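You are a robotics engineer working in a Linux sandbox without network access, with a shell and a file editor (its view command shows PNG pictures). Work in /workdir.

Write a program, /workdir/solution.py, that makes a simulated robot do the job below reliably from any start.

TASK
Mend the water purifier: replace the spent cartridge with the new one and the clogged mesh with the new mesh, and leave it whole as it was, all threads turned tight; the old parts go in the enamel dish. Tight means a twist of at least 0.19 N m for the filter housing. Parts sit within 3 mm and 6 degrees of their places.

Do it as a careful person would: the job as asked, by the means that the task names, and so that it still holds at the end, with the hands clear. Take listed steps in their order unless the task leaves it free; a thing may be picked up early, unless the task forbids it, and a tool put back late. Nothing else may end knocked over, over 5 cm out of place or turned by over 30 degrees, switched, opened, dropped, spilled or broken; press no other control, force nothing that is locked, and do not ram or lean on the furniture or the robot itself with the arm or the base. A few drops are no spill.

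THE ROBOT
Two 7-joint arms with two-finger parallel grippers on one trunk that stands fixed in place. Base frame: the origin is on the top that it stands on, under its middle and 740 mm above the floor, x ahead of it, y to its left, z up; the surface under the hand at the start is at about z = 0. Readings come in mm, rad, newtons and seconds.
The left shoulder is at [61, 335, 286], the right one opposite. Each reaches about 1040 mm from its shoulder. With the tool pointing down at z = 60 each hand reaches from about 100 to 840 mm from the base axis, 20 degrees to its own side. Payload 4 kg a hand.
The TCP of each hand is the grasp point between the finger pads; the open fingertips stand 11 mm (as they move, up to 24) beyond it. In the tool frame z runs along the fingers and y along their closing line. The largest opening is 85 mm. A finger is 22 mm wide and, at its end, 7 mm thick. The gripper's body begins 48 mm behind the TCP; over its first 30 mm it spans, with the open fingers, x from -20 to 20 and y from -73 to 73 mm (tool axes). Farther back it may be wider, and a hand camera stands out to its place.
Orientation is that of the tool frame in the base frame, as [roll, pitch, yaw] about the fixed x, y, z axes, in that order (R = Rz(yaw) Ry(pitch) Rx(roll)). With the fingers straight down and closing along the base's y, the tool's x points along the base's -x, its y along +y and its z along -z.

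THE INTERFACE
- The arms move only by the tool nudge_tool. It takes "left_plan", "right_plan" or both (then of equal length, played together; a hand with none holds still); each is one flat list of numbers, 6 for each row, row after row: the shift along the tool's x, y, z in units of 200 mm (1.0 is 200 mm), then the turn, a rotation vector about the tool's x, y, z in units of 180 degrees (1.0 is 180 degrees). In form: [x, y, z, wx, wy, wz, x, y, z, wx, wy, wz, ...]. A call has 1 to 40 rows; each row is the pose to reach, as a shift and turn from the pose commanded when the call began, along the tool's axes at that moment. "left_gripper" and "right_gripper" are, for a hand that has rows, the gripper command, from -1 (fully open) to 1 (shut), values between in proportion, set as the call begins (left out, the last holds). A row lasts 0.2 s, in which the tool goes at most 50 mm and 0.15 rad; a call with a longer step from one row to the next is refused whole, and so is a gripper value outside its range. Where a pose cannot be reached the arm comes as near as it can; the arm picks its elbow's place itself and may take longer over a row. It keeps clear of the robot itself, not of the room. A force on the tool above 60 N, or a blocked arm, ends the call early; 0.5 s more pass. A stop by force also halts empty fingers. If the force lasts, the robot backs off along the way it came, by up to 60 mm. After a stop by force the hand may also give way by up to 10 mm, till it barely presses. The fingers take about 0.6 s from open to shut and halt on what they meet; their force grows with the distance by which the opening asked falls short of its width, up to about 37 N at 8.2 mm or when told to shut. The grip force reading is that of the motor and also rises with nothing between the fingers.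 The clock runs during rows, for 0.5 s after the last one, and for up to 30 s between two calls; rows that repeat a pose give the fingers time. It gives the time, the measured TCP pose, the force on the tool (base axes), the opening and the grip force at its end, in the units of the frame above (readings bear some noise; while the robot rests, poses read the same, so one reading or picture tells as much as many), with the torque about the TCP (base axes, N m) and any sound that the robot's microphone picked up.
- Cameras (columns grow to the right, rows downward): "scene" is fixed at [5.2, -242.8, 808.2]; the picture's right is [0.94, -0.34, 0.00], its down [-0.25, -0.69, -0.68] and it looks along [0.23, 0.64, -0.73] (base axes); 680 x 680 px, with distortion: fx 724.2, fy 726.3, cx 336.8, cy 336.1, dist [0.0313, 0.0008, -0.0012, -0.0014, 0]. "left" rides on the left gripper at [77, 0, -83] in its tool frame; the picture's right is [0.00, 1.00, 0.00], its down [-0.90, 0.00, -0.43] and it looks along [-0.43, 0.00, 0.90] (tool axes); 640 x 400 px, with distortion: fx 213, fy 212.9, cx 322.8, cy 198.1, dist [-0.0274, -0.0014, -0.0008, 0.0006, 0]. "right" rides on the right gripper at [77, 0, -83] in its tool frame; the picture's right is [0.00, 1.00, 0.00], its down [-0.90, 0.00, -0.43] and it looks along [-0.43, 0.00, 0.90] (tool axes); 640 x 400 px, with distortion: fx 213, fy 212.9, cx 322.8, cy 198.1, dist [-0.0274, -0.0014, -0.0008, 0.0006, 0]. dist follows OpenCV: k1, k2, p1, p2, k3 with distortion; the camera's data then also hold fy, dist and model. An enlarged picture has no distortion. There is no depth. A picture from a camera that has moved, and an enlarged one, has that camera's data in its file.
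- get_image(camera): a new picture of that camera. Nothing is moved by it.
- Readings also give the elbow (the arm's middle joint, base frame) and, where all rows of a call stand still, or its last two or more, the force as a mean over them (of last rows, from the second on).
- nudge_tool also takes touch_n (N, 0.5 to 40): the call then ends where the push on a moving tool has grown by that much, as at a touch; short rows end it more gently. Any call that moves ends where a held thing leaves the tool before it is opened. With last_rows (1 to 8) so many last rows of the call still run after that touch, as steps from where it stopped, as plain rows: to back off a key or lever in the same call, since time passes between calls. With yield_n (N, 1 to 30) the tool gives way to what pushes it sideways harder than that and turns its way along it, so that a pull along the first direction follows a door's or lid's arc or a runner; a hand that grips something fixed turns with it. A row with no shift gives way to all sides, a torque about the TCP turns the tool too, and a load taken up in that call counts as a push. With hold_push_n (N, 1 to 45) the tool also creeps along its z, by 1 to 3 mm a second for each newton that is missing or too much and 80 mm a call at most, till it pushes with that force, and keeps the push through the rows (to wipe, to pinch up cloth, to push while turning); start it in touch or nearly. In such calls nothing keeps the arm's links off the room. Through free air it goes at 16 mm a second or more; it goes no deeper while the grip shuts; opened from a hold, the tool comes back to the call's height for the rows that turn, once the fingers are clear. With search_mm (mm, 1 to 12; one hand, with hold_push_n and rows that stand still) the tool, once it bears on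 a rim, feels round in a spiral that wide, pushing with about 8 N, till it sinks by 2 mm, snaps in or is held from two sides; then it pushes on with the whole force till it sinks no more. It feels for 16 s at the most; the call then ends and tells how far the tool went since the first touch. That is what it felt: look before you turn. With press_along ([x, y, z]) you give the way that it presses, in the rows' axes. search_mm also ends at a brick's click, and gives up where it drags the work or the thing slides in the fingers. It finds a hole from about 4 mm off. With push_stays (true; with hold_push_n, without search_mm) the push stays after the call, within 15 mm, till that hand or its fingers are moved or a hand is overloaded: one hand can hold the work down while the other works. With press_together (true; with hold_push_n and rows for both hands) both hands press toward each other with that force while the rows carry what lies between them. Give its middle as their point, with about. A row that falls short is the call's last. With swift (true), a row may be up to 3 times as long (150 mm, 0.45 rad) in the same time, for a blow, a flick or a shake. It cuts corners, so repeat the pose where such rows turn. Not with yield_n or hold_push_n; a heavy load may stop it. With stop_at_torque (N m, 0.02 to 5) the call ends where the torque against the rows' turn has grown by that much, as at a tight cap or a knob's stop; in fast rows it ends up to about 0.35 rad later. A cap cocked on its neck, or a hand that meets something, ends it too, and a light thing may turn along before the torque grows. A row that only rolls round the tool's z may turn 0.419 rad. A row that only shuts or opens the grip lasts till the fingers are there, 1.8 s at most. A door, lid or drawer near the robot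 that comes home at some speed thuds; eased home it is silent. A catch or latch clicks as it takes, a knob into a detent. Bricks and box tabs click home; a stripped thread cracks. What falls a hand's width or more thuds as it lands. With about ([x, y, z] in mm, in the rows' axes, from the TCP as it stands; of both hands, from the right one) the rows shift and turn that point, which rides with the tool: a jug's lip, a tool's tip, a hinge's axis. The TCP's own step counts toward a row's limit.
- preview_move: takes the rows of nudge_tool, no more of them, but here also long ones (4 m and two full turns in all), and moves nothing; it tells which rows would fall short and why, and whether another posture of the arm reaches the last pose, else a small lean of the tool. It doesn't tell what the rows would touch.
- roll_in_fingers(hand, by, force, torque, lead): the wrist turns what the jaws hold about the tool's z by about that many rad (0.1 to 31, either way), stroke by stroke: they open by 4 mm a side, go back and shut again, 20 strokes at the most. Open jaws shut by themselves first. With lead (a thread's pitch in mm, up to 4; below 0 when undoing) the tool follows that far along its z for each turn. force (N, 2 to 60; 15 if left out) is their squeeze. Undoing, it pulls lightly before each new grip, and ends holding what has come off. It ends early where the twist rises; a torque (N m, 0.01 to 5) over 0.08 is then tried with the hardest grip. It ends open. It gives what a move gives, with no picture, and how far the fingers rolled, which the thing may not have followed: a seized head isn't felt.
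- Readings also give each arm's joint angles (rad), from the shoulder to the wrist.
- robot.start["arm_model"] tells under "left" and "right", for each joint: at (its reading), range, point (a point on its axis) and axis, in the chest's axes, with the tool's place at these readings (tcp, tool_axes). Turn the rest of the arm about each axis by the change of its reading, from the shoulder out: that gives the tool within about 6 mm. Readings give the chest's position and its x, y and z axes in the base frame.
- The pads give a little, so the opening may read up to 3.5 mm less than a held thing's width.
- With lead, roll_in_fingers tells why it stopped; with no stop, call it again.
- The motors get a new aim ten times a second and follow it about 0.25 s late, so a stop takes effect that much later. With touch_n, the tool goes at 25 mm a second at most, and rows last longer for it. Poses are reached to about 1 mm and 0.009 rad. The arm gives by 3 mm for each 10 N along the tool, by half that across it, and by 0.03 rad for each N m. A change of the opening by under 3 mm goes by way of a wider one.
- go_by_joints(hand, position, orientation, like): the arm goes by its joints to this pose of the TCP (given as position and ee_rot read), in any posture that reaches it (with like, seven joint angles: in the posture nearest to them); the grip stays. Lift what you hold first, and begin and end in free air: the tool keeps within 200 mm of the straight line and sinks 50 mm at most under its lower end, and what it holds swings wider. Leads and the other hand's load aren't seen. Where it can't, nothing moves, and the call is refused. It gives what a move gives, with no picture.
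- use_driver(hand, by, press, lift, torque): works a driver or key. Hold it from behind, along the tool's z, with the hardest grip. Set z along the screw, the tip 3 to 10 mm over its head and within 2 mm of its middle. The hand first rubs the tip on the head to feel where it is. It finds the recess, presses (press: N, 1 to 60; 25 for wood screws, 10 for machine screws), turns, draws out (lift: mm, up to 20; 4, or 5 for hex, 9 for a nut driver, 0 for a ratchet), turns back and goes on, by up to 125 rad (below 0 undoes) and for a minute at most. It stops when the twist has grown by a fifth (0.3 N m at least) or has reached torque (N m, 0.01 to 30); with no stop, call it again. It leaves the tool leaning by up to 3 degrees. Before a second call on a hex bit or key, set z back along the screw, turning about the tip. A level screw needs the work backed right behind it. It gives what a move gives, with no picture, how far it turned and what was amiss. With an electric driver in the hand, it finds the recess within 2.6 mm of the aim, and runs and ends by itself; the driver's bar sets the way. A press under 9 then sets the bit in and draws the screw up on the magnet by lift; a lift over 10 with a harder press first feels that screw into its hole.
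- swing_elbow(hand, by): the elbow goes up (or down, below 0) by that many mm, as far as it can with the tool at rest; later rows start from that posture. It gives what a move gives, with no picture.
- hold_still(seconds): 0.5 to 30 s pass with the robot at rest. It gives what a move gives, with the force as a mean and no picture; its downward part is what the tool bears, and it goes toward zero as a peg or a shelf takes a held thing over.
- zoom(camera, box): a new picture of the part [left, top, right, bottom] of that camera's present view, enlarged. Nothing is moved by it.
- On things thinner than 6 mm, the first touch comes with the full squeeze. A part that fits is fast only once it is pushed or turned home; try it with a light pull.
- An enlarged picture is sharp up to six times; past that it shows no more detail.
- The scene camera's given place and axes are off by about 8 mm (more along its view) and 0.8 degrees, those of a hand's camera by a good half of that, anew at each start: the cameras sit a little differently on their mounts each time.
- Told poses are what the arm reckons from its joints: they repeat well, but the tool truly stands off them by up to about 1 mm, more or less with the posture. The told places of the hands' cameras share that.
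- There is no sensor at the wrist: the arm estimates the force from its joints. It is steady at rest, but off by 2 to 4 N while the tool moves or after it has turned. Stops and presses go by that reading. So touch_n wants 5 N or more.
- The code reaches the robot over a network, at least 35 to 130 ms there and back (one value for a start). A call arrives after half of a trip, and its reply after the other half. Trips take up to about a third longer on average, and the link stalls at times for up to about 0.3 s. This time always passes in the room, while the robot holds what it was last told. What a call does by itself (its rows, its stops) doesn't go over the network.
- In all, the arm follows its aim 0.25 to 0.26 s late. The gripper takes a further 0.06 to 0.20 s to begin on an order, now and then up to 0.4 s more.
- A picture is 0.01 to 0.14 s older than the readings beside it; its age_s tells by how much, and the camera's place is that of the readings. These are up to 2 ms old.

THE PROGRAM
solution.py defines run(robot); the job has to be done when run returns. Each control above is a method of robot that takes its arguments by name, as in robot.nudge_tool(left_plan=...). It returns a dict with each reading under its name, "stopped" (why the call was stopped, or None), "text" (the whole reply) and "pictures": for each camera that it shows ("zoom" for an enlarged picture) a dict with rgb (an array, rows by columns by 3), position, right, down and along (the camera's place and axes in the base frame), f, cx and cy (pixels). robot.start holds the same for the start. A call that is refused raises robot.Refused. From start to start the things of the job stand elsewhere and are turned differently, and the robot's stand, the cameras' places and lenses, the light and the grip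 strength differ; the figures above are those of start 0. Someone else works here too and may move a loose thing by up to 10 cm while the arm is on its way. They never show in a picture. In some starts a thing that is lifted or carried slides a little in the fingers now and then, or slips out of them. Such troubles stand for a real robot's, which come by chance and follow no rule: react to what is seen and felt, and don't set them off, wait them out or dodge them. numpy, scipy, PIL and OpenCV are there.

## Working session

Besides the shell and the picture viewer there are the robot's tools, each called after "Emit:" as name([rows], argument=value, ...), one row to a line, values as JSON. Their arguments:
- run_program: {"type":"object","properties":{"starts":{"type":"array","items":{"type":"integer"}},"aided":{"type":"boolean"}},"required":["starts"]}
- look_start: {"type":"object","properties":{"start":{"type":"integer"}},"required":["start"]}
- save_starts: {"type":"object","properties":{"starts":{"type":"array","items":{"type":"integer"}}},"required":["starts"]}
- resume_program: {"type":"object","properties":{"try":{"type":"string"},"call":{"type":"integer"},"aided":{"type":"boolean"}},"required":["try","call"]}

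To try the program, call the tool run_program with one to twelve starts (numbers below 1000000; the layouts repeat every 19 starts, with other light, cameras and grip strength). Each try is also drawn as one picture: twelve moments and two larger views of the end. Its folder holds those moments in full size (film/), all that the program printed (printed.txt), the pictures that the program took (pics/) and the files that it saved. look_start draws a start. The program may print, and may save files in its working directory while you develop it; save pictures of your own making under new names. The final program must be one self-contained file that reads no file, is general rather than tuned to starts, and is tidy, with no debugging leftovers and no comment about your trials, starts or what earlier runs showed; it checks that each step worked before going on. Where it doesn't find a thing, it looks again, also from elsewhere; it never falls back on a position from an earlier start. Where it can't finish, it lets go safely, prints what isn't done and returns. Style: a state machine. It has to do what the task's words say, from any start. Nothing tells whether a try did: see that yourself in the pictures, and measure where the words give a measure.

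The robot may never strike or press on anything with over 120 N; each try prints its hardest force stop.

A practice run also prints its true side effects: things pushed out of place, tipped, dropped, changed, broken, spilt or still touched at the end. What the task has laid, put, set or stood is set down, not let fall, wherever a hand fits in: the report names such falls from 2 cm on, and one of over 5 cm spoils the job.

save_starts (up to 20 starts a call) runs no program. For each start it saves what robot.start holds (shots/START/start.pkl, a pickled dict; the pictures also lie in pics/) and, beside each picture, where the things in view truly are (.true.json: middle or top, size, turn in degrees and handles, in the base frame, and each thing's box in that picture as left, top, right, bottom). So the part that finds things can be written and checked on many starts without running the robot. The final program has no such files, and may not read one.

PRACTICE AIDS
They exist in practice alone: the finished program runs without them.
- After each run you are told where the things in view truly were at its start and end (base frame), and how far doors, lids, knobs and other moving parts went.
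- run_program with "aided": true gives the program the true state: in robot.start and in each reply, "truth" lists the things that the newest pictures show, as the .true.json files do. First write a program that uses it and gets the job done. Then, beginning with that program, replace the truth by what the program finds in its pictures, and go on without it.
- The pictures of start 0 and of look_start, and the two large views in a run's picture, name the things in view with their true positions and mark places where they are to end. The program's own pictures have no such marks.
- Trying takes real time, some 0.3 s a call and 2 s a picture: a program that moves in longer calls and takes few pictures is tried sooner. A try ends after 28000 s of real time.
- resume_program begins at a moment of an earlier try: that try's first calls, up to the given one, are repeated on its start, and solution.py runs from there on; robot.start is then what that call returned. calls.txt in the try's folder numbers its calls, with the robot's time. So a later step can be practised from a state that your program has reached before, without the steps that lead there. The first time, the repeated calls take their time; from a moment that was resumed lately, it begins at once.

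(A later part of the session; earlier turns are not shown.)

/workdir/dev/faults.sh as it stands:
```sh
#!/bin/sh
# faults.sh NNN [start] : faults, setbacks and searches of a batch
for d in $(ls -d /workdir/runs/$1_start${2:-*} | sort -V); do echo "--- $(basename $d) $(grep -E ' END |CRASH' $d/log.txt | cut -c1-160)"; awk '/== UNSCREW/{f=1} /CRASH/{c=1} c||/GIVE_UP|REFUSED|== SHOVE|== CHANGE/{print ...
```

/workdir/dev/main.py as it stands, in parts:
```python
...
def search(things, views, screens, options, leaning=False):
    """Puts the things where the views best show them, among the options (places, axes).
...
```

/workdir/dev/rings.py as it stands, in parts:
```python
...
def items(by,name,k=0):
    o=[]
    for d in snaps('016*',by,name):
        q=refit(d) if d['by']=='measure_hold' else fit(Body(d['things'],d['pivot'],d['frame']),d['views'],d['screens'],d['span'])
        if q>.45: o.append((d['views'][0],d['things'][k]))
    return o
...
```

```bash
cd /workdir; awk '$1>=410&&$1<=478' runs/022_start135/log.txt | grep -v refresh | cut -c1-150 | head -42; sh dev/faults.sh 022 '13[479]' 14; sh dev/faults.sh 022 140 14
```

```text
  410   #250 go_by {} [205.4,248.7,269.8] h0.028 l0.002 F[-0.3,-0.3,2.0] Tz-0.03 w57.7 g0 q3 0.00 
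  410 s71 SEARCH 4 views to v061 q[0.67,0.89] 7s spent cartridge [225.3,256.3,22.9] ax[0.410,0.912,0.000] err[1.0,0.3,-0.1] tilt90
  410 == FETCH spent cartridge (after call 251, real 735s cpu 115s 314MB)
  410 PLAN grip h82 dinf lean-1.75 cost4.2 [258.38,329.48,31.72,1.15,-0.18]
  422   #253 nudge {plan:10} [259.5,329.3,180.5] h1.147 l-0.185 F[-1.1,-0.1,0.8] Tz0.1 w57.7 g0 q3 -0.21 
  423   #254 nudge {plan:1,gripper:-0.29} [259.5,329.2,180.5] h1.147 l-0.185 F[-1.0,-0.2,0.6] Tz0.18 w55.5 g0 q3 -0.21 
  423 s81 measure v063 q0.74 d[1.9,-0.6,-1.3] spent cartridge [225.6,255.7,20.9] ax[0.402,0.916,-0.005] err[0.9,-0.0,-2.3] tilt90
  425   #257 nudge {plan:3} [257.5,329.3,180.0] h1.156 l-0.173 F[-1.7,-0.0,1.2] Tz0.02 w55.5 g0 q3 -0.21 
  431   #258 nudge {plan:27,touch_n:7} [258.3,328.9,70.1] h1.156 l-0.173 F[1.2,-1.2,0.4] Tz0.13 w55.5 g0 q3 -0.19 
  434   #260 nudge {plan:11,touch_n:7} [257.3,329.1,33.2] h1.156 l-0.173 F[-0.1,0.2,-0.6] Tz-0.13 w55.5 g0 q3 -0.18 
  435   #261 nudge {plan:3} [257.9,328.6,31.3] h1.164 l-0.173 F[-0.1,-0.0,-0.5] Tz0.07 w55.5 g0 q3 -0.19 
  436   #262 nudge {plan:3} [257.9,329.6,32.6] h1.156 l-0.182 F[0.5,0.3,-0.3] Tz-0.1 w55.5 g0 q3 -0.18 
  437   #263 nudge {plan:3} [258.2,329.0,31.5] h1.157 l-0.170 F[0.6,0.6,0.4] Tz-0.07 w55.5 g0 q3 -0.19 
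  438   #264 nudge {plan:1,gripper:1.0} [258.3,329.0,31.5] h1.157 l-0.170 F[0.8,0.7,0.3] Tz-0.07 w37.4 g27 q3 -0.19 
  442   #265 nudge {plan:15} [257.8,329.3,187.5] h1.156 l-0.169 F[-0.9,1.8,-1.6] Tz-0.16 w37.4 g26 q3 -0.21 
  442 == CARRY spent cartridge (after call 265, real 766s cpu 116s 314MB)
  442 s84 measure_hold v065 q0.70 d[0.6,-0.4,0.9] spent cartridge [224.8,255.3,176.4] ax[0.413,0.911,0.005] err[0.7,-0.7,-2.4] tilt90
  442 PLAN deliver finalTrue tilt1.57 cost4.3 [234.48,346.58,33.58,2.75,-0.16]
  445   #268 nudge {plan:14} [305.0,317.2,187.0] h2.745 l-0.169 F[-0.7,0.9,-1.8] Tz-0.05 w37.4 g27 q3 -0.52 
  447   #269 go_by {} [304.6,317.3,187.2] h2.754 l-0.161 F[-0.4,0.1,-2.6] Tz-0.03 w37.4 g27 q3 -0.03 
  447 s85 measure_hold v066 q0.78 d[0.5,0.4,0.9] spent cartridge [380.5,286.3,176.3] ax[-0.921,0.389,0.002] err[2.0,-0.1,-2.7] tilt90
  447 == SET_DOWN spent cartridge (after call 271, real 776s cpu 117s 314MB)
  450   #272 nudge {plan:6} [233.9,346.8,188.6] h2.741 l-0.164 F[-1.9,-0.3,-2.1] Tz-0.02 w37.4 g27 q3 -0.03 
  457   #273 nudge {plan:34,touch_n:7} [233.7,346.6,47.1] h2.751 l-0.154 F[-1.2,1.1,-1.4] Tz-0.09 w37.4 g26 q3 -0.05 
  457 s90 measure_hold v068 q0.73 d[-0.4,0.2,-0.4] spent cartridge [309.3,315.6,37.1] ax[-0.920,0.393,-0.005] err[0.8,0.5,-2.2] tilt91
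  458   #276 nudge {plan:3} [233.9,346.2,44.6] h2.751 l-0.166 F[-0.4,0.2,-1.6] Tz-0.05 w37.4 g27 q3 -0.06 
  461   #277 nudge {plan:10,touch_n:7} [234.0,348.0,31.3] h2.751 l-0.155 F[1.7,0.2,1.4] Tz0.15 w37.4 g27 q3 -0.05 {'stopped': "stopped in row 9 (right
  461 s91 measure_hold v070 q0.73 d[0.0,-0.0,0.1] spent cartridge [309.7,317.0,21.2] ax[-0.920,0.392,-0.003] err[1.2,0.8,-2.0] tilt91
  462   #279 nudge {plan:1,gripper:-0.29} [233.9,347.7,31.0] h2.751 l-0.155 F[1.1,0.5,0.6] Tz0.07 w55.5 g0 q3 -0.05 
  464   #280 nudge {plan:8} [234.4,347.2,180.5] h2.751 l-0.155 F[0.9,0.8,0.8] Tz-0.04 w55.5 g0 q3 -0.07 
  464 == SURVEY spent cartridge (after call 280, real 799s cpu 117s 314MB)
  466   #282 nudge {plan:5} [223.5,223.1,269.4] h2.585 l-0.004 F[0.3,2.0,-1.2] Tz-0.02 w55.5 g0 q3 0.03 
  468   #285 nudge {plan:10} [130.0,230.1,270.1] h1.447 l-0.002 F[1.1,1.6,1.2] Tz-0.18 w55.5 g0 q3 0.24 
  471   #288 nudge {plan:7} [345.6,235.7,270.6] h1.101 l0.002 F[1.0,2.3,0.3] Tz-0.17 w55.5 g0 q3 0.31 
  473   #291 nudge {plan:10} [237.3,250.3,269.7] h-0.021 l-0.002 F[1.5,2.0,1.0] Tz-0.15 w55.5 g0 q3 0.54 
  476   #292 go_by {} [237.1,250.9,270.1] h-0.021 l0.002 F[1.4,1.2,2.3] Tz-0.13 w55.5 g0 q3 0.01 
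  476 s92 SEARCH 4 views to v074 q[0.62,0.83] 11s spent cartridge [307.0,313.9,22.9] ax[-0.916,0.400,0.000] err[-0.2,1.1,-0.1] tilt90
  476 == FETCH new cartridge (after call 293, real 823s cpu 125s 314MB)
  476 PLAN grip h82 dinf lean0.25 cost0.1 [264.90,-173.58,86.00,0.59,0.25]
--- 022_start134  1199 END []
317 SHIFT enamel dish [-36,55,0.0]
327 SB something is in the way down
345 s56 4 v049 q[0.73,0.77] 3s enamel dish [260,110,0.0] yaw83.8 err[-2.0,0.7,-0.5] tilt0 yaw-97
374 SHIFT purifier [-11,14,0.0]
378 SB things have been moved
391 s83 3 v062 q[0.71,0.62] 4s purifier [140,-80,0.0] yaw-81.2 err[-0.6,1.5,0.0] tilt0 yaw-81
506 DROP new mesh at [198,-134,229]
519 s137 3 v090 q[0.75,0.61] 13s new mesh [257,21,51] err[-1.2,0.3,-1.8] tilt116
690 DROP filter housing on at [113,84,258]
705 s205 3 v129 q[0.39,0.38] 14s filter housing [382,-5.6,30] err[-17,67,0.1] tilt90
739 s211 9 v135 q[0.81,0.42] 15s filter housing [425,-192,30] err[-1.7,1.4,0.1] tilt90
739 == SHOVE filter housing (after call 480, real 1133s cpu 158s 362MB)
799 s213 4 v140 q[0.85,0.42] 7s filter housing [409,-141,30] err[-0.9,1.5,0.1] tilt90
799 == SHOVE filter housing (after call 505, real 1189s cpu 167s 362MB)
--- 022_start137  1064 END []
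358 DROP spent cartridge at [217,85,240]
375 s73 4 v054 q[0.62,0.82] 7s spent cartridge [201,128,45] err[-2.7,1.4,-3.7] tilt110
440 s101 4 v067 q[0.74,0.88] 6s spent cartridge [229,205,22] err[-1.5,1.1,-0.1] tilt90
563 DROP retainer on at [296,1.9,189]
580 s151 4 v097 q[0.78,0.78] 6s retainer [293,1.0,0.0] err[-1.2,1.0,0.0] tilt0
631 SHIFT filter housing [-54,11,0.0]
636 SB things have been moved
652 s180 3 v114 q[0.86,0.75] 6s filter housing [74,167,0.0] err[-2.3,0.0,0.0] tilt0
676 SHIFT purifier [63,-0.6,0.0]
697 SB the filter housing is not where it was
715 s200 4 v129 q[0.50,0.80] 14s filter housing [465,75,30] err[66,6.0,0.1] tilt90
715 s207 4 v129 q[0.67,0.34] 8s purifier [200,60,0.0] yaw-86.1 err[-1.3,1.2,0.0] tilt0 yaw-86
742 SB the filter housing is not where it was
764 s210 4 v135 q[0.87,0.46] 6s filter housing [273,61,30] err[-1.4,0.9,0.1] tilt90
--- 022_start139  1050 END []
353 DROP spent cartridge at [184,164,240]
371 s75 4 v054 q[0.59,0.74] 7s spent cartridge [74,187,18] err[1.5,-0.9,-0.1] tilt90
405 SHIFT enamel dish [-21,94,0.0]
408 SB the arm fell short
445 s101 4 v070 q[0.57,0.82] 7s spent cartridge [272,-123,22] err[2.2,-0.6,-0.1] tilt90
445 s108 4 v070 q[0.68,0.49] 4s retainer [13,183,0.0] err[2.8,-1.0,0.0] tilt0
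508 s121 4 v080 q[0.78,0.64] 2s enamel dish [304,270,0.0] yaw103.8 err[2.2,-0.5,-0.5] tilt0 yaw-76
508 s129 4 v080 q[0.48,0.65] 21s clogged mesh [313,232,4.0] err[1.0,-0.7,0.0] tilt0
546 s130 10 v086 q[0.53,0.69] 39s clogged mesh [313,231,4.0] err[1.2,-1.3,0.0] tilt0
626 SHIFT purifier [1.9,-17,0.0]
634 SB things have been moved
648 s156 3 v105 q[0.64,0.87] 6s purifier [189,80,0.0] yaw-93.2 err[2.5,-0.9,0.0] tilt0 yaw-93
786 DROP filter housing on at [301,49,258]
804 s221 4 v143 q[0.81,0.45] 9s filter housing [294,6.5,30] err[0.5,-0.5,0.1] tilt90
--- 022_start140  1071 END []
125 SHIFT purifier [5.7,28,0.0]
130 SB things have been moved
153 s17 4 v021 q[0.79,0.73] 10s purifier [140,161,0.0] yaw-98.2 err[1.6,0.6,0.0] tilt0 yaw-98
358 s60 4 v047 q[0.61,0.89] 3s blue tray [255,-69,0.0] yaw98.8 err[0.7,0.1,-0.5] tilt0 yaw-82
426 s90 4 v062 q[0.66,0.86] 2s blue tray [263,-68,0.0] yaw98.5 err[8.9,1.4,-0.5] tilt0 yaw-82
456 SHIFT enamel dish [23,-3.0,0.0]
465 SB things have been moved
484 s112 4 v074 q[0.60,0.80] 6s clogged mesh [270,339,4.0] err[0.1,1.4,0.0] tilt0
540 DROP new cartridge at [239,99,240]
554 s139 3 v088 q[0.80,0.77] 5s new cartridge [245,92,18] err[2.0,1.6,-0.1] tilt90
607 SB things have been moved
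627 s172 4 v101 q[0.85,0.60] 3s enamel dish [271,379,0.0] yaw90.0 err[0.4,0.5,-0.5] tilt0 yaw-90
678 DROP new mesh at [187,143,229]
693 s193 3 v116 q[0.83,0.67] 4s new mesh [222,135,21] err[0.7,1.1,-0.1] tilt90
```

```bash
cd /workdir; awk '$1>=405&&$1<=432' runs/022_start139/log.txt | cut -c1-190 | head -30; python3 - <<'EOF'
import re,glob,collections
import numpy as np
Q=collections.defaultdict(list)
for f in glob.glob('/workdir/runs/02[12]_*/log.txt'):
    for l in open(f):
        m=re.search(r's(\d+) refresh v\d+ q([\d.]+) d\[([^\]]*)\] ([a-z ]+) \[.*?err\[([^\]]*)\]',l)
        if m:
            d=np.array(eval(m[3])); e=np.array(eval(m[5])); Q[m[4]].append((float(m[2]),np.hypot(*(e-d)[:2]),np.hypot(*e[:2]),f.split('/')[3][4:],m[1],f.split('/')[3][:3]))
for k,v in Q.items():
    v=[x for x in v if x[1]<12]; q=np.array([x[0] for x in v]); e=np.array([x[2] for x in v])
    print(k,len(v),'q',np.percentile(q,[0,1,5,50]).round(2),'err',np.percentile(e,[50,95,100]).round(1),[(x[0],round(float(x[1]),1),x[5]+x[3][5:],x[4]) for x in sorted(v)[:5]])
EOF
grep -h -A8 '"blue tray"' shots/*/pics/000_scene.true.json | tr -d ' \n' | grep -o '"size":\[[^]]*\]' | sort | uniq -c | head
```

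```text
  405   #237 nudge {plan:9} [187.2,252.1,185.1] h0.396 l-0.103 F[0.1,-1.6,-2.0] Tz-0.16 w37.2 g39 q3 0.15 
  405 s90 measure_hold v059 q0.70 d[0.6,0.0,-1.9] spent cartridge [262.3,283.1,176.8] ax[-0.920,-0.388,-0.056] err[-2.2,-2.5,-3.1] tilt91
  405 s91 refresh v060 q0.62 d[0.2,0.7,0.0] purifier [189.5,81.2,0.0] yaw-93.6 err[2.7,0.0,-0.0] tilt0 yaw-93 | neck
  405 s92 refresh v060 q0.61 d[0.6,0.7,0.0] new mesh [143.3,-88.8,-0.0] ax[0.000,0.000,1.000] err[3.3,0.2,0.0] tilt0
  405 s93 refresh v060 q0.76 d[0.1,0.7,0.0] filter housing [334.0,46.9,0.7] ax[0.000,0.000,1.000] err[1.0,-0.1,0.7] tilt0
  405 s94 refresh v060 q0.49 d[0.6,1.2,0.0] clogged mesh [314.0,233.3,3.1] ax[0.000,0.000,1.000] err[2.0,0.3,-0.9] tilt0
  405 !! SHIFT enamel dish [-21.7,94.5,0.0]
  405 == SET_DOWN spent cartridge (after call 239, real 700s cpu 109s 312MB)
  408   #240 nudge {plan:8} [226.4,362.8,188.1] h0.389 l-0.049 F[-0.8,-1.2,-1.6] Tz-0.06 w37.2 g38 q3 0.17 {'right hand out of reach, approached as far as the arm can': 'row 6 (row 6: joint 
  408 !! SETBACK the arm fell short
  408 == RECOVER spent cartridge (after call 240, real 704s cpu 109s 312MB)
  409   #241 hold_ {seconds:1} [226.4,362.8,188.5] h0.389 l-0.051 F[-0.9,-1.3,-1.7] Tz-0.09 w37.2 g38 q3 0.17 
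  410   #242 nudge {plan:3} [226.7,363.2,189.2] h0.389 l-0.049 F[-0.4,-1.1,-2.3] Tz-0.14 w37.2 g38 q3 0.17 
  410 == CARRY spent cartridge (after call 242, real 707s cpu 109s 312MB)
  410 s95 measure_hold v061 q0.72 d[-0.1,0.3,-0.4] spent cartridge [301.2,393.1,176.4] ax[-0.924,-0.383,-0.004] err[-1.4,-2.3,-2.9] tilt88
  410 PLAN deliver finalFalse tilt-1.57 cost8.7 [339.85,-169.91,36.06,2.55,-0.04]
  416   #245 nudge {plan:19} [391.4,-203.6,191.1] h2.551 l-0.042 F[0.4,0.2,-1.1] Tz-0.31 w37.2 g39 q3 -0.36 
  416 s96 measure_hold v062 q0.73 d[0.1,-1.5,-0.4] spent cartridge [324.6,-159.9,177.8] ax[0.835,-0.550,0.010] err[3.7,-2.7,-2.7] tilt87
  416 s97 refresh v063 q0.76 d[1.6,-4.0,0.0] blue tray [320.8,-157.5,0.0] yaw82.6 err[0.8,-1.5,-0.5] tilt0 yaw-97
  416 == SET_DOWN spent cartridge (after call 247, real 718s cpu 110s 312MB)
  418   #248 nudge {plan:5} [341.5,-168.8,189.5] h2.555 l-0.052 F[-0.7,-0.8,-1.7] Tz-0.31 w37.2 g39 q3 -0.41 
  426   #249 nudge {plan:34,touch_n:7} [339.8,-168.4,49.5] h2.557 l-0.052 F[0.1,-0.6,0.4] Tz0.19 w37.2 g39 q3 -0.28 
  426 s98 measure_hold v064 q0.75 d[0.8,-0.1,0.3] spent cartridge [272.4,-124.9,37.8] ax[0.838,-0.545,-0.006] err[3.7,-2.4,-2.5] tilt88
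  426 s99 refresh v065 q0.55 d[0.3,-0.4,0.0] blue tray [321.1,-157.9,0.0] yaw82.5 err[1.1,-1.9,-0.5] tilt0 yaw-97
  427   #252 nudge {plan:3} [340.5,-168.9,46.3] h2.546 l-0.043 F[-0.0,-1.1,-0.1] Tz0.13 w37.2 g39 q3 -0.26 
  430   #253 nudge {plan:10,touch_n:7} [341.5,-168.6,31.2] h2.557 l-0.058 F[-0.1,0.9,1.3] Tz0.1 w37.2 g38 q3 -0.26 {'stopped': "stopped in row 9 (right hand): touch"}
  430 s100 measure_hold v066 q0.70 d[1.5,0.1,2.3] spent cartridge [272.2,-123.7,21.5] ax[0.838,-0.546,0.002] err[1.6,-1.2,-1.4] tilt90
  431   #255 nudge {plan:1,gripper:-0.29} [341.6,-168.6,31.2] h2.557 l-0.058 F[0.5,0.8,0.8] Tz0.08 w55.3 g0 q3 -0.26 
purifier 434 q [0.5  0.54 0.61 0.71] err [1.8 3.  4.6] [(0.5, 2.5, '022138', '126'), (0.54, 1.5, '022138', '180'), (0.54, 1.7, '022134', '57'), (0.54, 1.8, '022140', '113'), (0.54, 3.9, '022135', '148')]
enamel dish 241 q [0.45 0.56 0.64 0.83] err [1.8 3.5 6.5] [(0.45, 2.3, '022138', '127'), (0.52, 5.5, '021121', '124'), (0.56, 0.5, '022140', '221'), (0.56, 1.9, '022140', '281'), (0.57, 2.3, '021126', '129')]
new mesh 194 q [0.39 0.42 0.48 0.6 ] err [1.7 3.3 4.2] [(0.39, 0.9, '022140', '117'), (0.42, 0.4, '022140', '176'), (0.42, 1.2, '022138', '177'), (0.42, 1.8, '022139', '160'), (0.46, 1.0, '021114', '74')]
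blue tray 280 q [0.26 0.42 0.5  0.7 ] err [ 5.5  9.1 10.9] [(0.26, 3.6, '022135', '133'), (0.39, 9.4, '022140', '55'), (0.41, 2.9, '022133', '67'), (0.42, 0.2, '022138', '109'), (0.42, 10.2, '021121', '120')]
new cartridge 140 q [0.49 0.54 0.61 0.69] err [1.5 2.5 6.7] [(0.49, 5.0, '022136', '86'), (0.52, 1.3, '022140', '116'), (0.58, 2.2, '022136', '79'), (0.58, 3.0, '022133', '96'), (0.59, 0.7, '022138', '128')]
filter housing 260 q [0.47 0.61 0.69 0.8 ] err [1.6 3.6 6.5] [(0.47, 1.7, '022137', '89'), (0.58, 5.1, '022139', '117'), (0.6, 2.2, '021126', '95'), (0.61, 4.2, '022135', '149'), (0.62, 0.9, '022139', '197')]
retainer 203 q [0.53 0.59 0.64 0.72] err [2.1 3.8 5.6] [(0.53, 4.2, '022134', '61'), (0.59, 2.3, '021114', '60'), (0.59, 3.0, '022134', '54'), (0.59, 3.3, '021114', '67'), (0.6, 1.9, '021114', '79')]
clogged mesh 178 q [0.44 0.48 0.5  0.61] err [1.5 3.1 4.7] [(0.44, 1.6, '022140', '124'), (0.46, 1.0, '021115', '130'), (0.48, 1.3, '022135', '260'), (0.48, 1.4, '021115', '58'), (0.48, 2.1, '022139', '265')]
leaflet 13 q [0.61 0.62 0.65 0.8 ] err [2.5 3.3 3.4] [(0.61, 0.9, '022138', '211'), (0.67, 1.4, '022135', '129'), (0.7, 2.3, '022133', '62'), (0.72, 2.5, '022137', '212'), (0.76, 2.9, '022134', '224')]
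spent cartridge 130 q [0.49 0.56 0.57 0.67] err [1.9 3.6 5.5] [(0.49, 2.6, '022138', '145'), (0.56, 1.9, '022138', '284'), (0.56, 2.5, '022138', '315'), (0.57, 2.1, '022138', '198'), (0.57, 2.7, '022138', '387')]
     17 "size":[170.0,147.0,112.0]
     17 "size":[170.0,150.0,12.0]
     17 "size":[174.0,144.0]
     16 "size":[180.0,150.0,30.0]
     17 "size":[38.0,38.0,101.0]
     17 "size":[420.0,193.0,265.0]
     17 "size":[44.0,44.0,80.0]
     17 "size":[60.0,60.0,124.0]
```

```bash
cd /workdir; ls; ls dev dev/src; wc -l dev/src/*.py; cat solution.py
```

```text
dev
pics
runs
shots
solution.py
start0
view
dev:
__pycache__
bench.py
build.sh
cal.pkl
dims.py
drops.sh
ed.py
faults.sh
fitdims.py
last.sh
layouts.py
main.py
mont.py
ortho.py
rect.py
rings.py
snap.py
src
src_017
src_021
stub_drops.py
stub_faults.py
stub_plain.py
sum.sh
t1.py
t2.py
t3.py
t4.py
t5.py
t6.py
t7.py
util.py
vis0.py
wrap.py
xlib.py
ylib.py

dev/src:
a_shapes.py
b_vision.py
c_arm.py
d_room.py
e_job.py
  344 dev/src/a_shapes.py
  359 dev/src/b_vision.py
  226 dev/src/c_arm.py
  417 dev/src/d_room.py
  492 dev/src/e_job.py
 1838 total
import sys, os
sys.path.insert(0, '/workdir/dev')
import wrap
def run(robot):
    wrap.M.MOST_SETBACKS = 14
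    wrap.M.MOST_SECONDS = 2200
    wrap.run(robot, hook=wrap.faults(int(os.getcwd().split('start')[1])))
```

```bash
cd /workdir/dev/src; cat a_shapes.py
```

```text
"""Mends the water purifier.

One hand does the work while the other waits high up. The hand's camera finds each thing by its
colours and then measures it by fitting the outline of a small model; the camera's mount is first
calibrated on the purifier. A state machine (class Job) then takes the purifier apart, stands the
old parts in the enamel dish, builds it up with the new ones and turns the housing tight.

Lengths are in mm and angles in rad. A pose of the tool is [x, y, z, heading, lean]: the heading
points to the camera's side, and the lean tips the wrist that way about the level closing line.
"""
from collections import namedtuple
from contextlib import suppress
from enum import Enum, auto
from functools import cached_property

import cv2
import numpy as np
from scipy.spatial import ConvexHull
from scipy.spatial.transform import Rotation

UP = np.array([0.0, 0.0, 1.0])
FULL_TURN = 2 * np.pi


# ---------------------------------------------------------------- geometry

def unit(vectors):
    return vectors / np.maximum(np.linalg.norm(vectors, axis=-1, keepdims=True), 1e-9)


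def wrap(angle):
    return (angle + np.pi) % FULL_TURN - np.pi


def bearing(vectors):
    return np.arctan2(vectors[..., 1], vectors[..., 0])


def toward(angle):
    return np.stack([np.cos(angle), np.sin(angle), np.zeros_like(angle)], -1)


def apart(a, b):
    """The distance between places as seen from above."""
    return np.linalg.norm(a[..., :2] - b[..., :2], axis=-1)


def turned(heading, tilt=0.0):
    return Rotation.from_euler("ZY", np.stack(np.broadcast_arrays(heading, tilt), -1)).as_matrix()


def grid(*ranges):
    return np.stack(np.meshgrid(*ranges, indexing="ij"), -1).reshape(-1, len(ranges)).astype(float)


def loop(radius, height, half=(0, 0), at=(0, 0), count=48):
    """The corners of a level circle or, with half, of a rectangle rounded by that circle."""
    way = toward((np.arange(count) + 0.5) * FULL_TURN / count)
    return radius * way + np.sign(way) * [*half, 0] + [*at, height]


def along(corners, gap):
    """Evenly spaced points on a closed line, and its direction at each."""
    sides = np.roll(corners, -1, 0) - corners
    ends = np.r_[0, np.cumsum(np.linalg.norm(sides, axis=1))]
    marks = np.arange(gap / 2, ends[-1], gap)
    side = np.searchsorted(ends, marks) - 1
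    ways = unit(sides)[side]
    return corners[side] + ways * (marks - ends[side])[:, None], ways


class Lump:
    """A convex solid."""

    def __init__(self, *corners):
        self.corners = np.vstack(corners)
        faces = np.unique(ConvexHull(self.corners).equations.round(5), axis=0)
        self.normals, self.offsets = faces[:, :3], faces[:, 3]
        self.low, self.high = self.corners.min(0), self.corners.max(0)

    def gap(self, points):
        """How far the points are from the solid, at least."""
        gap = np.linalg.norm(points - np.clip(points, self.low, self.high), axis=-1)
        near = gap < 80
        by_faces = (points[near] @ self.normals.T + self.offsets).max(-1)
        gap[near] = np.where(by_faces > 0, np.maximum(by_faces, gap[near]), by_faces)
        return gap

    def hides(self, points, eye):
        rays = eye - points + 1e-6
        box = np.array([self.low - points, self.high - points]) / rays
        hidden = np.maximum(box.min(0).max(1), 0) < box.max(0).min(1)
        rates = self.normals @ rays[hidden].T
        crossing = (-0.15 - self.offsets[:, None] - self.normals @ points[hidden].T) / rates
        hidden[hidden] = crossing.max(0, where=rates < 0, initial=0) < crossing.min(0, where=rates > 0, initial=1)
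        return hidden

    def silhouette(self, eye):
        rays = unit(self.corners - eye)
        ahead = unit(unit(rays.min(0) + rays.max(0)) + unit(rays.mean(0)))
        across = unit(np.cross(ahead, [0.3, 0.5, 0.8]))
        flat = np.c_[rays @ across, rays @ np.cross(ahead, across)]
        return self.corners[ConvexHull(flat / np.maximum(rays @ ahead, 0.02)[:, None]).vertices]


def lathe(*profile, **rectangle):
    return Lump(*[loop(radius, height, **rectangle) for radius, height in profile])


# ---------------------------------------------------------------- the things of the job

WOOD = (180, 134, 84)
WHITE = (190, 175, 158)
TRAY_BLUE = (105, 135, 148)
BAND_BLUE = (50, 66, 82)
CAP_BLUE = (50, 80, 112)
GREEN = (56, 100, 56)
ORANGE = (185, 86, 28)
PLEATS = (140, 117, 90)
WIRE = (110, 90, 70)
SLATE = (76, 73, 67)
OLIVE = (92, 75, 44)
RUST = (82, 53, 27)
GREY = (100, 90, 76)


class Thing:
    """A rigid thing: its model in its own frame and, once it is found, its place and axes.

    Its outline is that of the lumps plus the lines; fittings only hide and obstruct. The paint
    lists (colour, spots, their normals), with the most telling colour first.
    """

    def __init__(self, name, lumps=(), lines=(), fittings=(), paint=(), gap=1.0):
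        self.name, self.lumps, self.lines, self.paint, self.step = name, lumps, lines, paint, gap
        self.solids = [*lumps, *fittings]
        self.place, self.axes = np.zeros(3), np.eye(3)
        corners = np.vstack([*lines, *[solid.corners for solid in self.solids]])
        self.low, self.high = corners.min(0), corners.max(0)

    def world(self, points):
        return np.asarray(points, float) @ self.axes.T + self.place

    def local(self, points):
        return (points - self.place) @ self.axes

    @property
    def middle(self):
        return self.world((self.low + self.high) / 2)

    def gap(self, points):
        points = self.local(points)
        return np.min([solid.gap(points) for solid in self.solids], 0)

    def covers(self, points, margin=0):
        """Whether the points lie over its footprint, widened by the margin."""
        points = self.local(points)
        return ((points > self.low - margin) & (points < self.high + margin))[..., :2].all(-1)

    def hides(self, points, eye):
        hidden = np.zeros(len(points), bool)
        miss = np.linalg.norm(np.cross(unit(points - eye), self.middle - eye), axis=1)
        near = miss < np.linalg.norm(self.high - self.low) / 2
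        if near.any():
            points, eye = self.local(points[near]), self.local(eye)
            hidden[near] = np.any([solid.hides(points, eye) for solid in self.solids], 0)
        return hidden

    def edges(self, eye):
        lines = [*self.lines, *[lump.silhouette(self.local(eye)) for lump in self.lumps]]
        points, ways = map(np.vstack, zip(*[along(line, self.step) for line in lines]))
        return self.world(points), ways @ self.axes.T


# The fingers take a part at this height, where it has this width. They stay above its ledge, and
# reach down past the handle by that depth at most.
Handle = namedtuple("Handle", "height width ledge depth", defaults=[-np.inf, np.inf])


class Part(Thing):
    """A round part of the purifier, with its origin in the middle of its underside.

    seat is the height of that origin in the purifier, and rests are the tilts at which the part
    stays on a level surface. It is fitted by its first handle; the others serve if it has fallen.
    """

    def __init__(self, name, seat, handles, rests=(0, np.pi / 2), reversible=False, **model):
        super().__init__(name, **model)
        self.seat, self.handles, self.rests, self.reversible = seat, handles, rests, reversible
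        self.handle, self.radius, self.height = handles[0], self.high[0], self.high[2]
        self.corners = np.vstack([lump.corners for lump in self.lumps])
        self.skin = np.vstack([loop(lump.high[0], height, count=12) for lump in self.lumps
                               for height in [*np.arange(lump.low[2], lump.high[2], 21), lump.high[2]]])

    @property
    def top(self):
        return self.world(self.corners)[:, 2].max()

    @property
    def bottom(self):
        return self.world(self.corners)[:, 2].min()

    def sole(self, axes):
        """The way from the origin to the ground under the middle, when the part rests with those axes."""
        return np.r_[axes[:2, 2] * self.height / 2, (self.corners @ axes[2]).min()]


def coat(colour, sides=(), tops=(), bottoms=()):
    """Paint on rings (radius, height) that face outward, up and down."""
    spots = [loop(*ring, count=10) for ring in (*sides, *tops, *bottoms)]
    facing = [(1, 0)] * len(sides) + [(0, 1)] * len(tops) + [(0, -1)] * len(bottoms)
    return colour, np.vstack(spots), np.vstack([loop(*ring, count=10) for ring in facing])


def patch(colour, *spots):
    spots = np.vstack(spots)
    return colour, spots, np.tile(UP, (len(spots), 1))


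def make_cartridge(name, caps, pleats):
    return Part(
        name, seat=30, handles=[Handle(height, 38) for height in (82, 46, 12)],
        lumps=[lathe((18.9, 0), (18.9, 89.9), (16.8, 92)), lathe((6, 92), (6, 99.3), (4.3, 101))],
        lines=[loop(18.9, 81.5), loop(18.9, 14), loop(18.9, 89.9), loop(16.8, 92), loop(6, 99.3), loop(4.3, 101)],
        paint=[coat(caps, [(19, 7), (19, 87)], [(12, 92)], [(13, 0)]),
               coat(pleats, [(19, 25), (19, 48), (19, 70)])])


def make_mesh(name, rings, wire):
    return Part(
        name, seat=30, handles=[Handle(height, 44) for height in (71, 40, 9)], reversible=True,
        lumps=[lathe((21.9, 0), (21.9, 79))],
        lines=[loop(19.6, 79), loop(20.7, 80), loop(21.8, 80), loop(21.9, 72.2), loop(21.9, 7.8), loop(20.3, 0)],
        paint=[coat(rings, [(22, 4), (22, 76)], [(20.8, 80)], [(20.8, 0)]),
               coat(wire, [(22, 20), (22, 40), (22, 60)])])


def make_retainer():
    return Part(
        "retainer", seat=122, handles=[Handle(12, 28, ledge=6.5), Handle(2.7, 44)], rests=(0, 2.13, np.pi),
        lumps=[lathe((21.3, 0), (22.1, 0.8), (22.1, 4.5), (21.3, 5.3)),
               lathe((14, 5.3), (14, 17.2), (13.2, 18))],
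        lines=[loop(13.2, 18), loop(6.3, 18), loop(6.3, 0), loop(7.6, 0)],
        paint=[coat(ORANGE, [(14, 12)], [(10, 18), (19, 5.3)], [(10, 0), (19, 0)])])


def make_housing():
    dome = [(22.4 + 7.8 * np.cos(a), 117.7 + 6.3 * np.sin(a)) for a in np.linspace(0, np.pi / 2, 6)]
    return Part(
        "filter housing", seat=39, handles=[Handle(height, 60) for height in (100, 62, 25)],
        rests=(0, np.pi / 2, np.pi), gap=1.3,
        lumps=[lathe((30.2, 0), *dome)], lines=[loop(30.3, 83.7), loop(30.3, 108.2)],
        paint=[coat(BAND_BLUE, [(30, 94), (30, 103)]),
               coat(WHITE, tops=[(21, 124)]),
               coat(PLEATS, [(30, 15), (30, 45), (30, 75)])])


def make_neck():
    return Thing(
        "neck",
        lumps=[lathe((26, 30), (25.7, 40.8))],
        lines=[loop(25.4, 42.5), loop(24.3, 42.5), loop(22.5, 40.8), loop(5.9, 43.2), loop(3.9, 45.2)],
        paint=[coat(GREY, tops=[(20, 42)])])


def make_foot():
    plan = dict(half=(55, 28), at=(20, 0))
    return Thing(
        "purifier", gap=3,
        lumps=[lathe((27.5, 0), (30, 2.5), (30, 27.5), (27.5, 30), **plan)],
        fittings=[lathe((10, 30), (10, 112), at=(80, 20)), Lump(grid((76, 97), (-72, 20), (70, 112)))],
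        paint=[patch(WHITE, along(loop(20, 30, **plan), 25)[0]),
               patch(WOOD, along(loop(46, 15, **plan), 25)[0])])


def make_tray(name, colour, length, height):
    x, y = length / 2, 75
    plan = dict(half=(x - 16, y - 16))
    walls = [Lump(grid((-x + 6, x - 6), (side * y, side * (y - 4)), (0, height - 1))) for side in (-1, 1)]
    walls += [Lump(grid((side * x, side * (x - 4)), (-y + 6, y - 6), (0, height - 1))) for side in (-1, 1)]
    tray = Thing(
        name, gap=3, fittings=walls,
        paint=[patch(colour, along(loop(4, height / 2, **plan), 35)[0], grid((-30, 30), (-25, 25), 4)),
               patch(WOOD, along(loop(22 + height / 3, height / 2, **plan), 25)[0])])
    tray.lumps = [lathe((12, 0), (16, 5), (16, height), **plan)]
    return tray


def make_leaflet():
    def sheet(across, upward):
        return np.array([[x, -96.5 + 148.5 * v, 265 * v] for x, v in grid(across, upward)])

    return Thing(
        "leaflet", gap=6, lines=[sheet((-210, 210), (0, 1))[[0, 1, 3, 2]]],
        fittings=[Lump(sheet((-210, 210), (0, 1)), grid((-210, 210), 96.5, 0))],
        paint=[patch(WHITE, sheet(np.linspace(-195, 195, 6), (0.05, 0.4, 0.8))),
               patch(WOOD, grid(np.linspace(-200, 200, 9), -112, 0), sheet((-228, 228), (0, 0.1, 0.2)))])


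def make_wall():
    """The space behind the leaflet, in the leaflet's frame."""
    return Thing("wall", fittings=[Lump(grid((-900, 900), (110, 600), (0, 1000)))])


def make_stand(shoulders, waiting):
    """What stands of the robot among the things: its mast, its columns and the waiting hand."""
    mast = [lathe((48, 0), (48, 50), (36, 80)), Lump(grid((-105, 80), (-34, 34), (78, 120))),
            lathe((24, 110), (24, 900))]
    columns = [lathe((48, 0), (48, 340), at=shoulder[:2]) for shoulder in shoulders]
    hand = Lump(waiting + grid((-300, 70), (-90, 90), (-30, 300)))
    return Thing("stand", fittings=[*mast, *columns, hand])


def fingertip(opening):
    """How far the fingertips stand beyond the TCP."""
    return 24 - 13 * (np.clip(opening, 0, 85) / 85) ** 2.4


def hand_balls(opening):
    """The hand as balls [x, y, z, radius] in the tool frame."""
    pad, tip = opening / 2, fingertip(opening)
    half = np.vstack([
        grid((-7.5, 0, 7.5), pad + 3.5, tip - np.array([3.5, 11, 18.5, 26, 33.5]), 3.5),
        [[0, pad + 8, tip - 40, 15], [0, pad + 13, tip - 54, 19], [0, pad + 13, tip - 72, 20],
         [0, pad / 2 + 12, -54, 16], [0, 20, -70, 24], [0, 0.55 * pad + 35, tip - 66, 17],
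         [0, 0.15 * pad + 52, tip - 85, 18], [62, 26, -165, 23]]])
    middle = np.vstack([
        [[0, 0, -75, 30], [0, 0, -105, 42], [0, 0, -135, 42], [84, 0, -98, 22], [55, 0, -115, 16]],
        grid(0, 0, np.arange(-310, -160, 35), 48)])
    return np.vstack([half, half * [1, -1, 1, 1], middle])


def hand_hulls(opening):
    """What the camera sees of the hand, as clouds of points in the tool frame."""
    balls = hand_balls(opening)
    balls = balls[balls[:, 2] > -80]
    sphere = np.vstack([loop(np.cos(a), np.sin(a), count=12) for a in np.linspace(-1.4, 1.4, 7)])
    hulls = balls[:, None, :3] + sphere * (balls[:, None, 3:] + 2)
    finger = abs(balls[:, 1]) > opening / 2
    side = np.sign(balls[finger, 1:2])
    hulls[finger, :, 1] = side * np.maximum(side * hulls[finger, :, 1], opening / 2 - 0.5)
    return hulls
```

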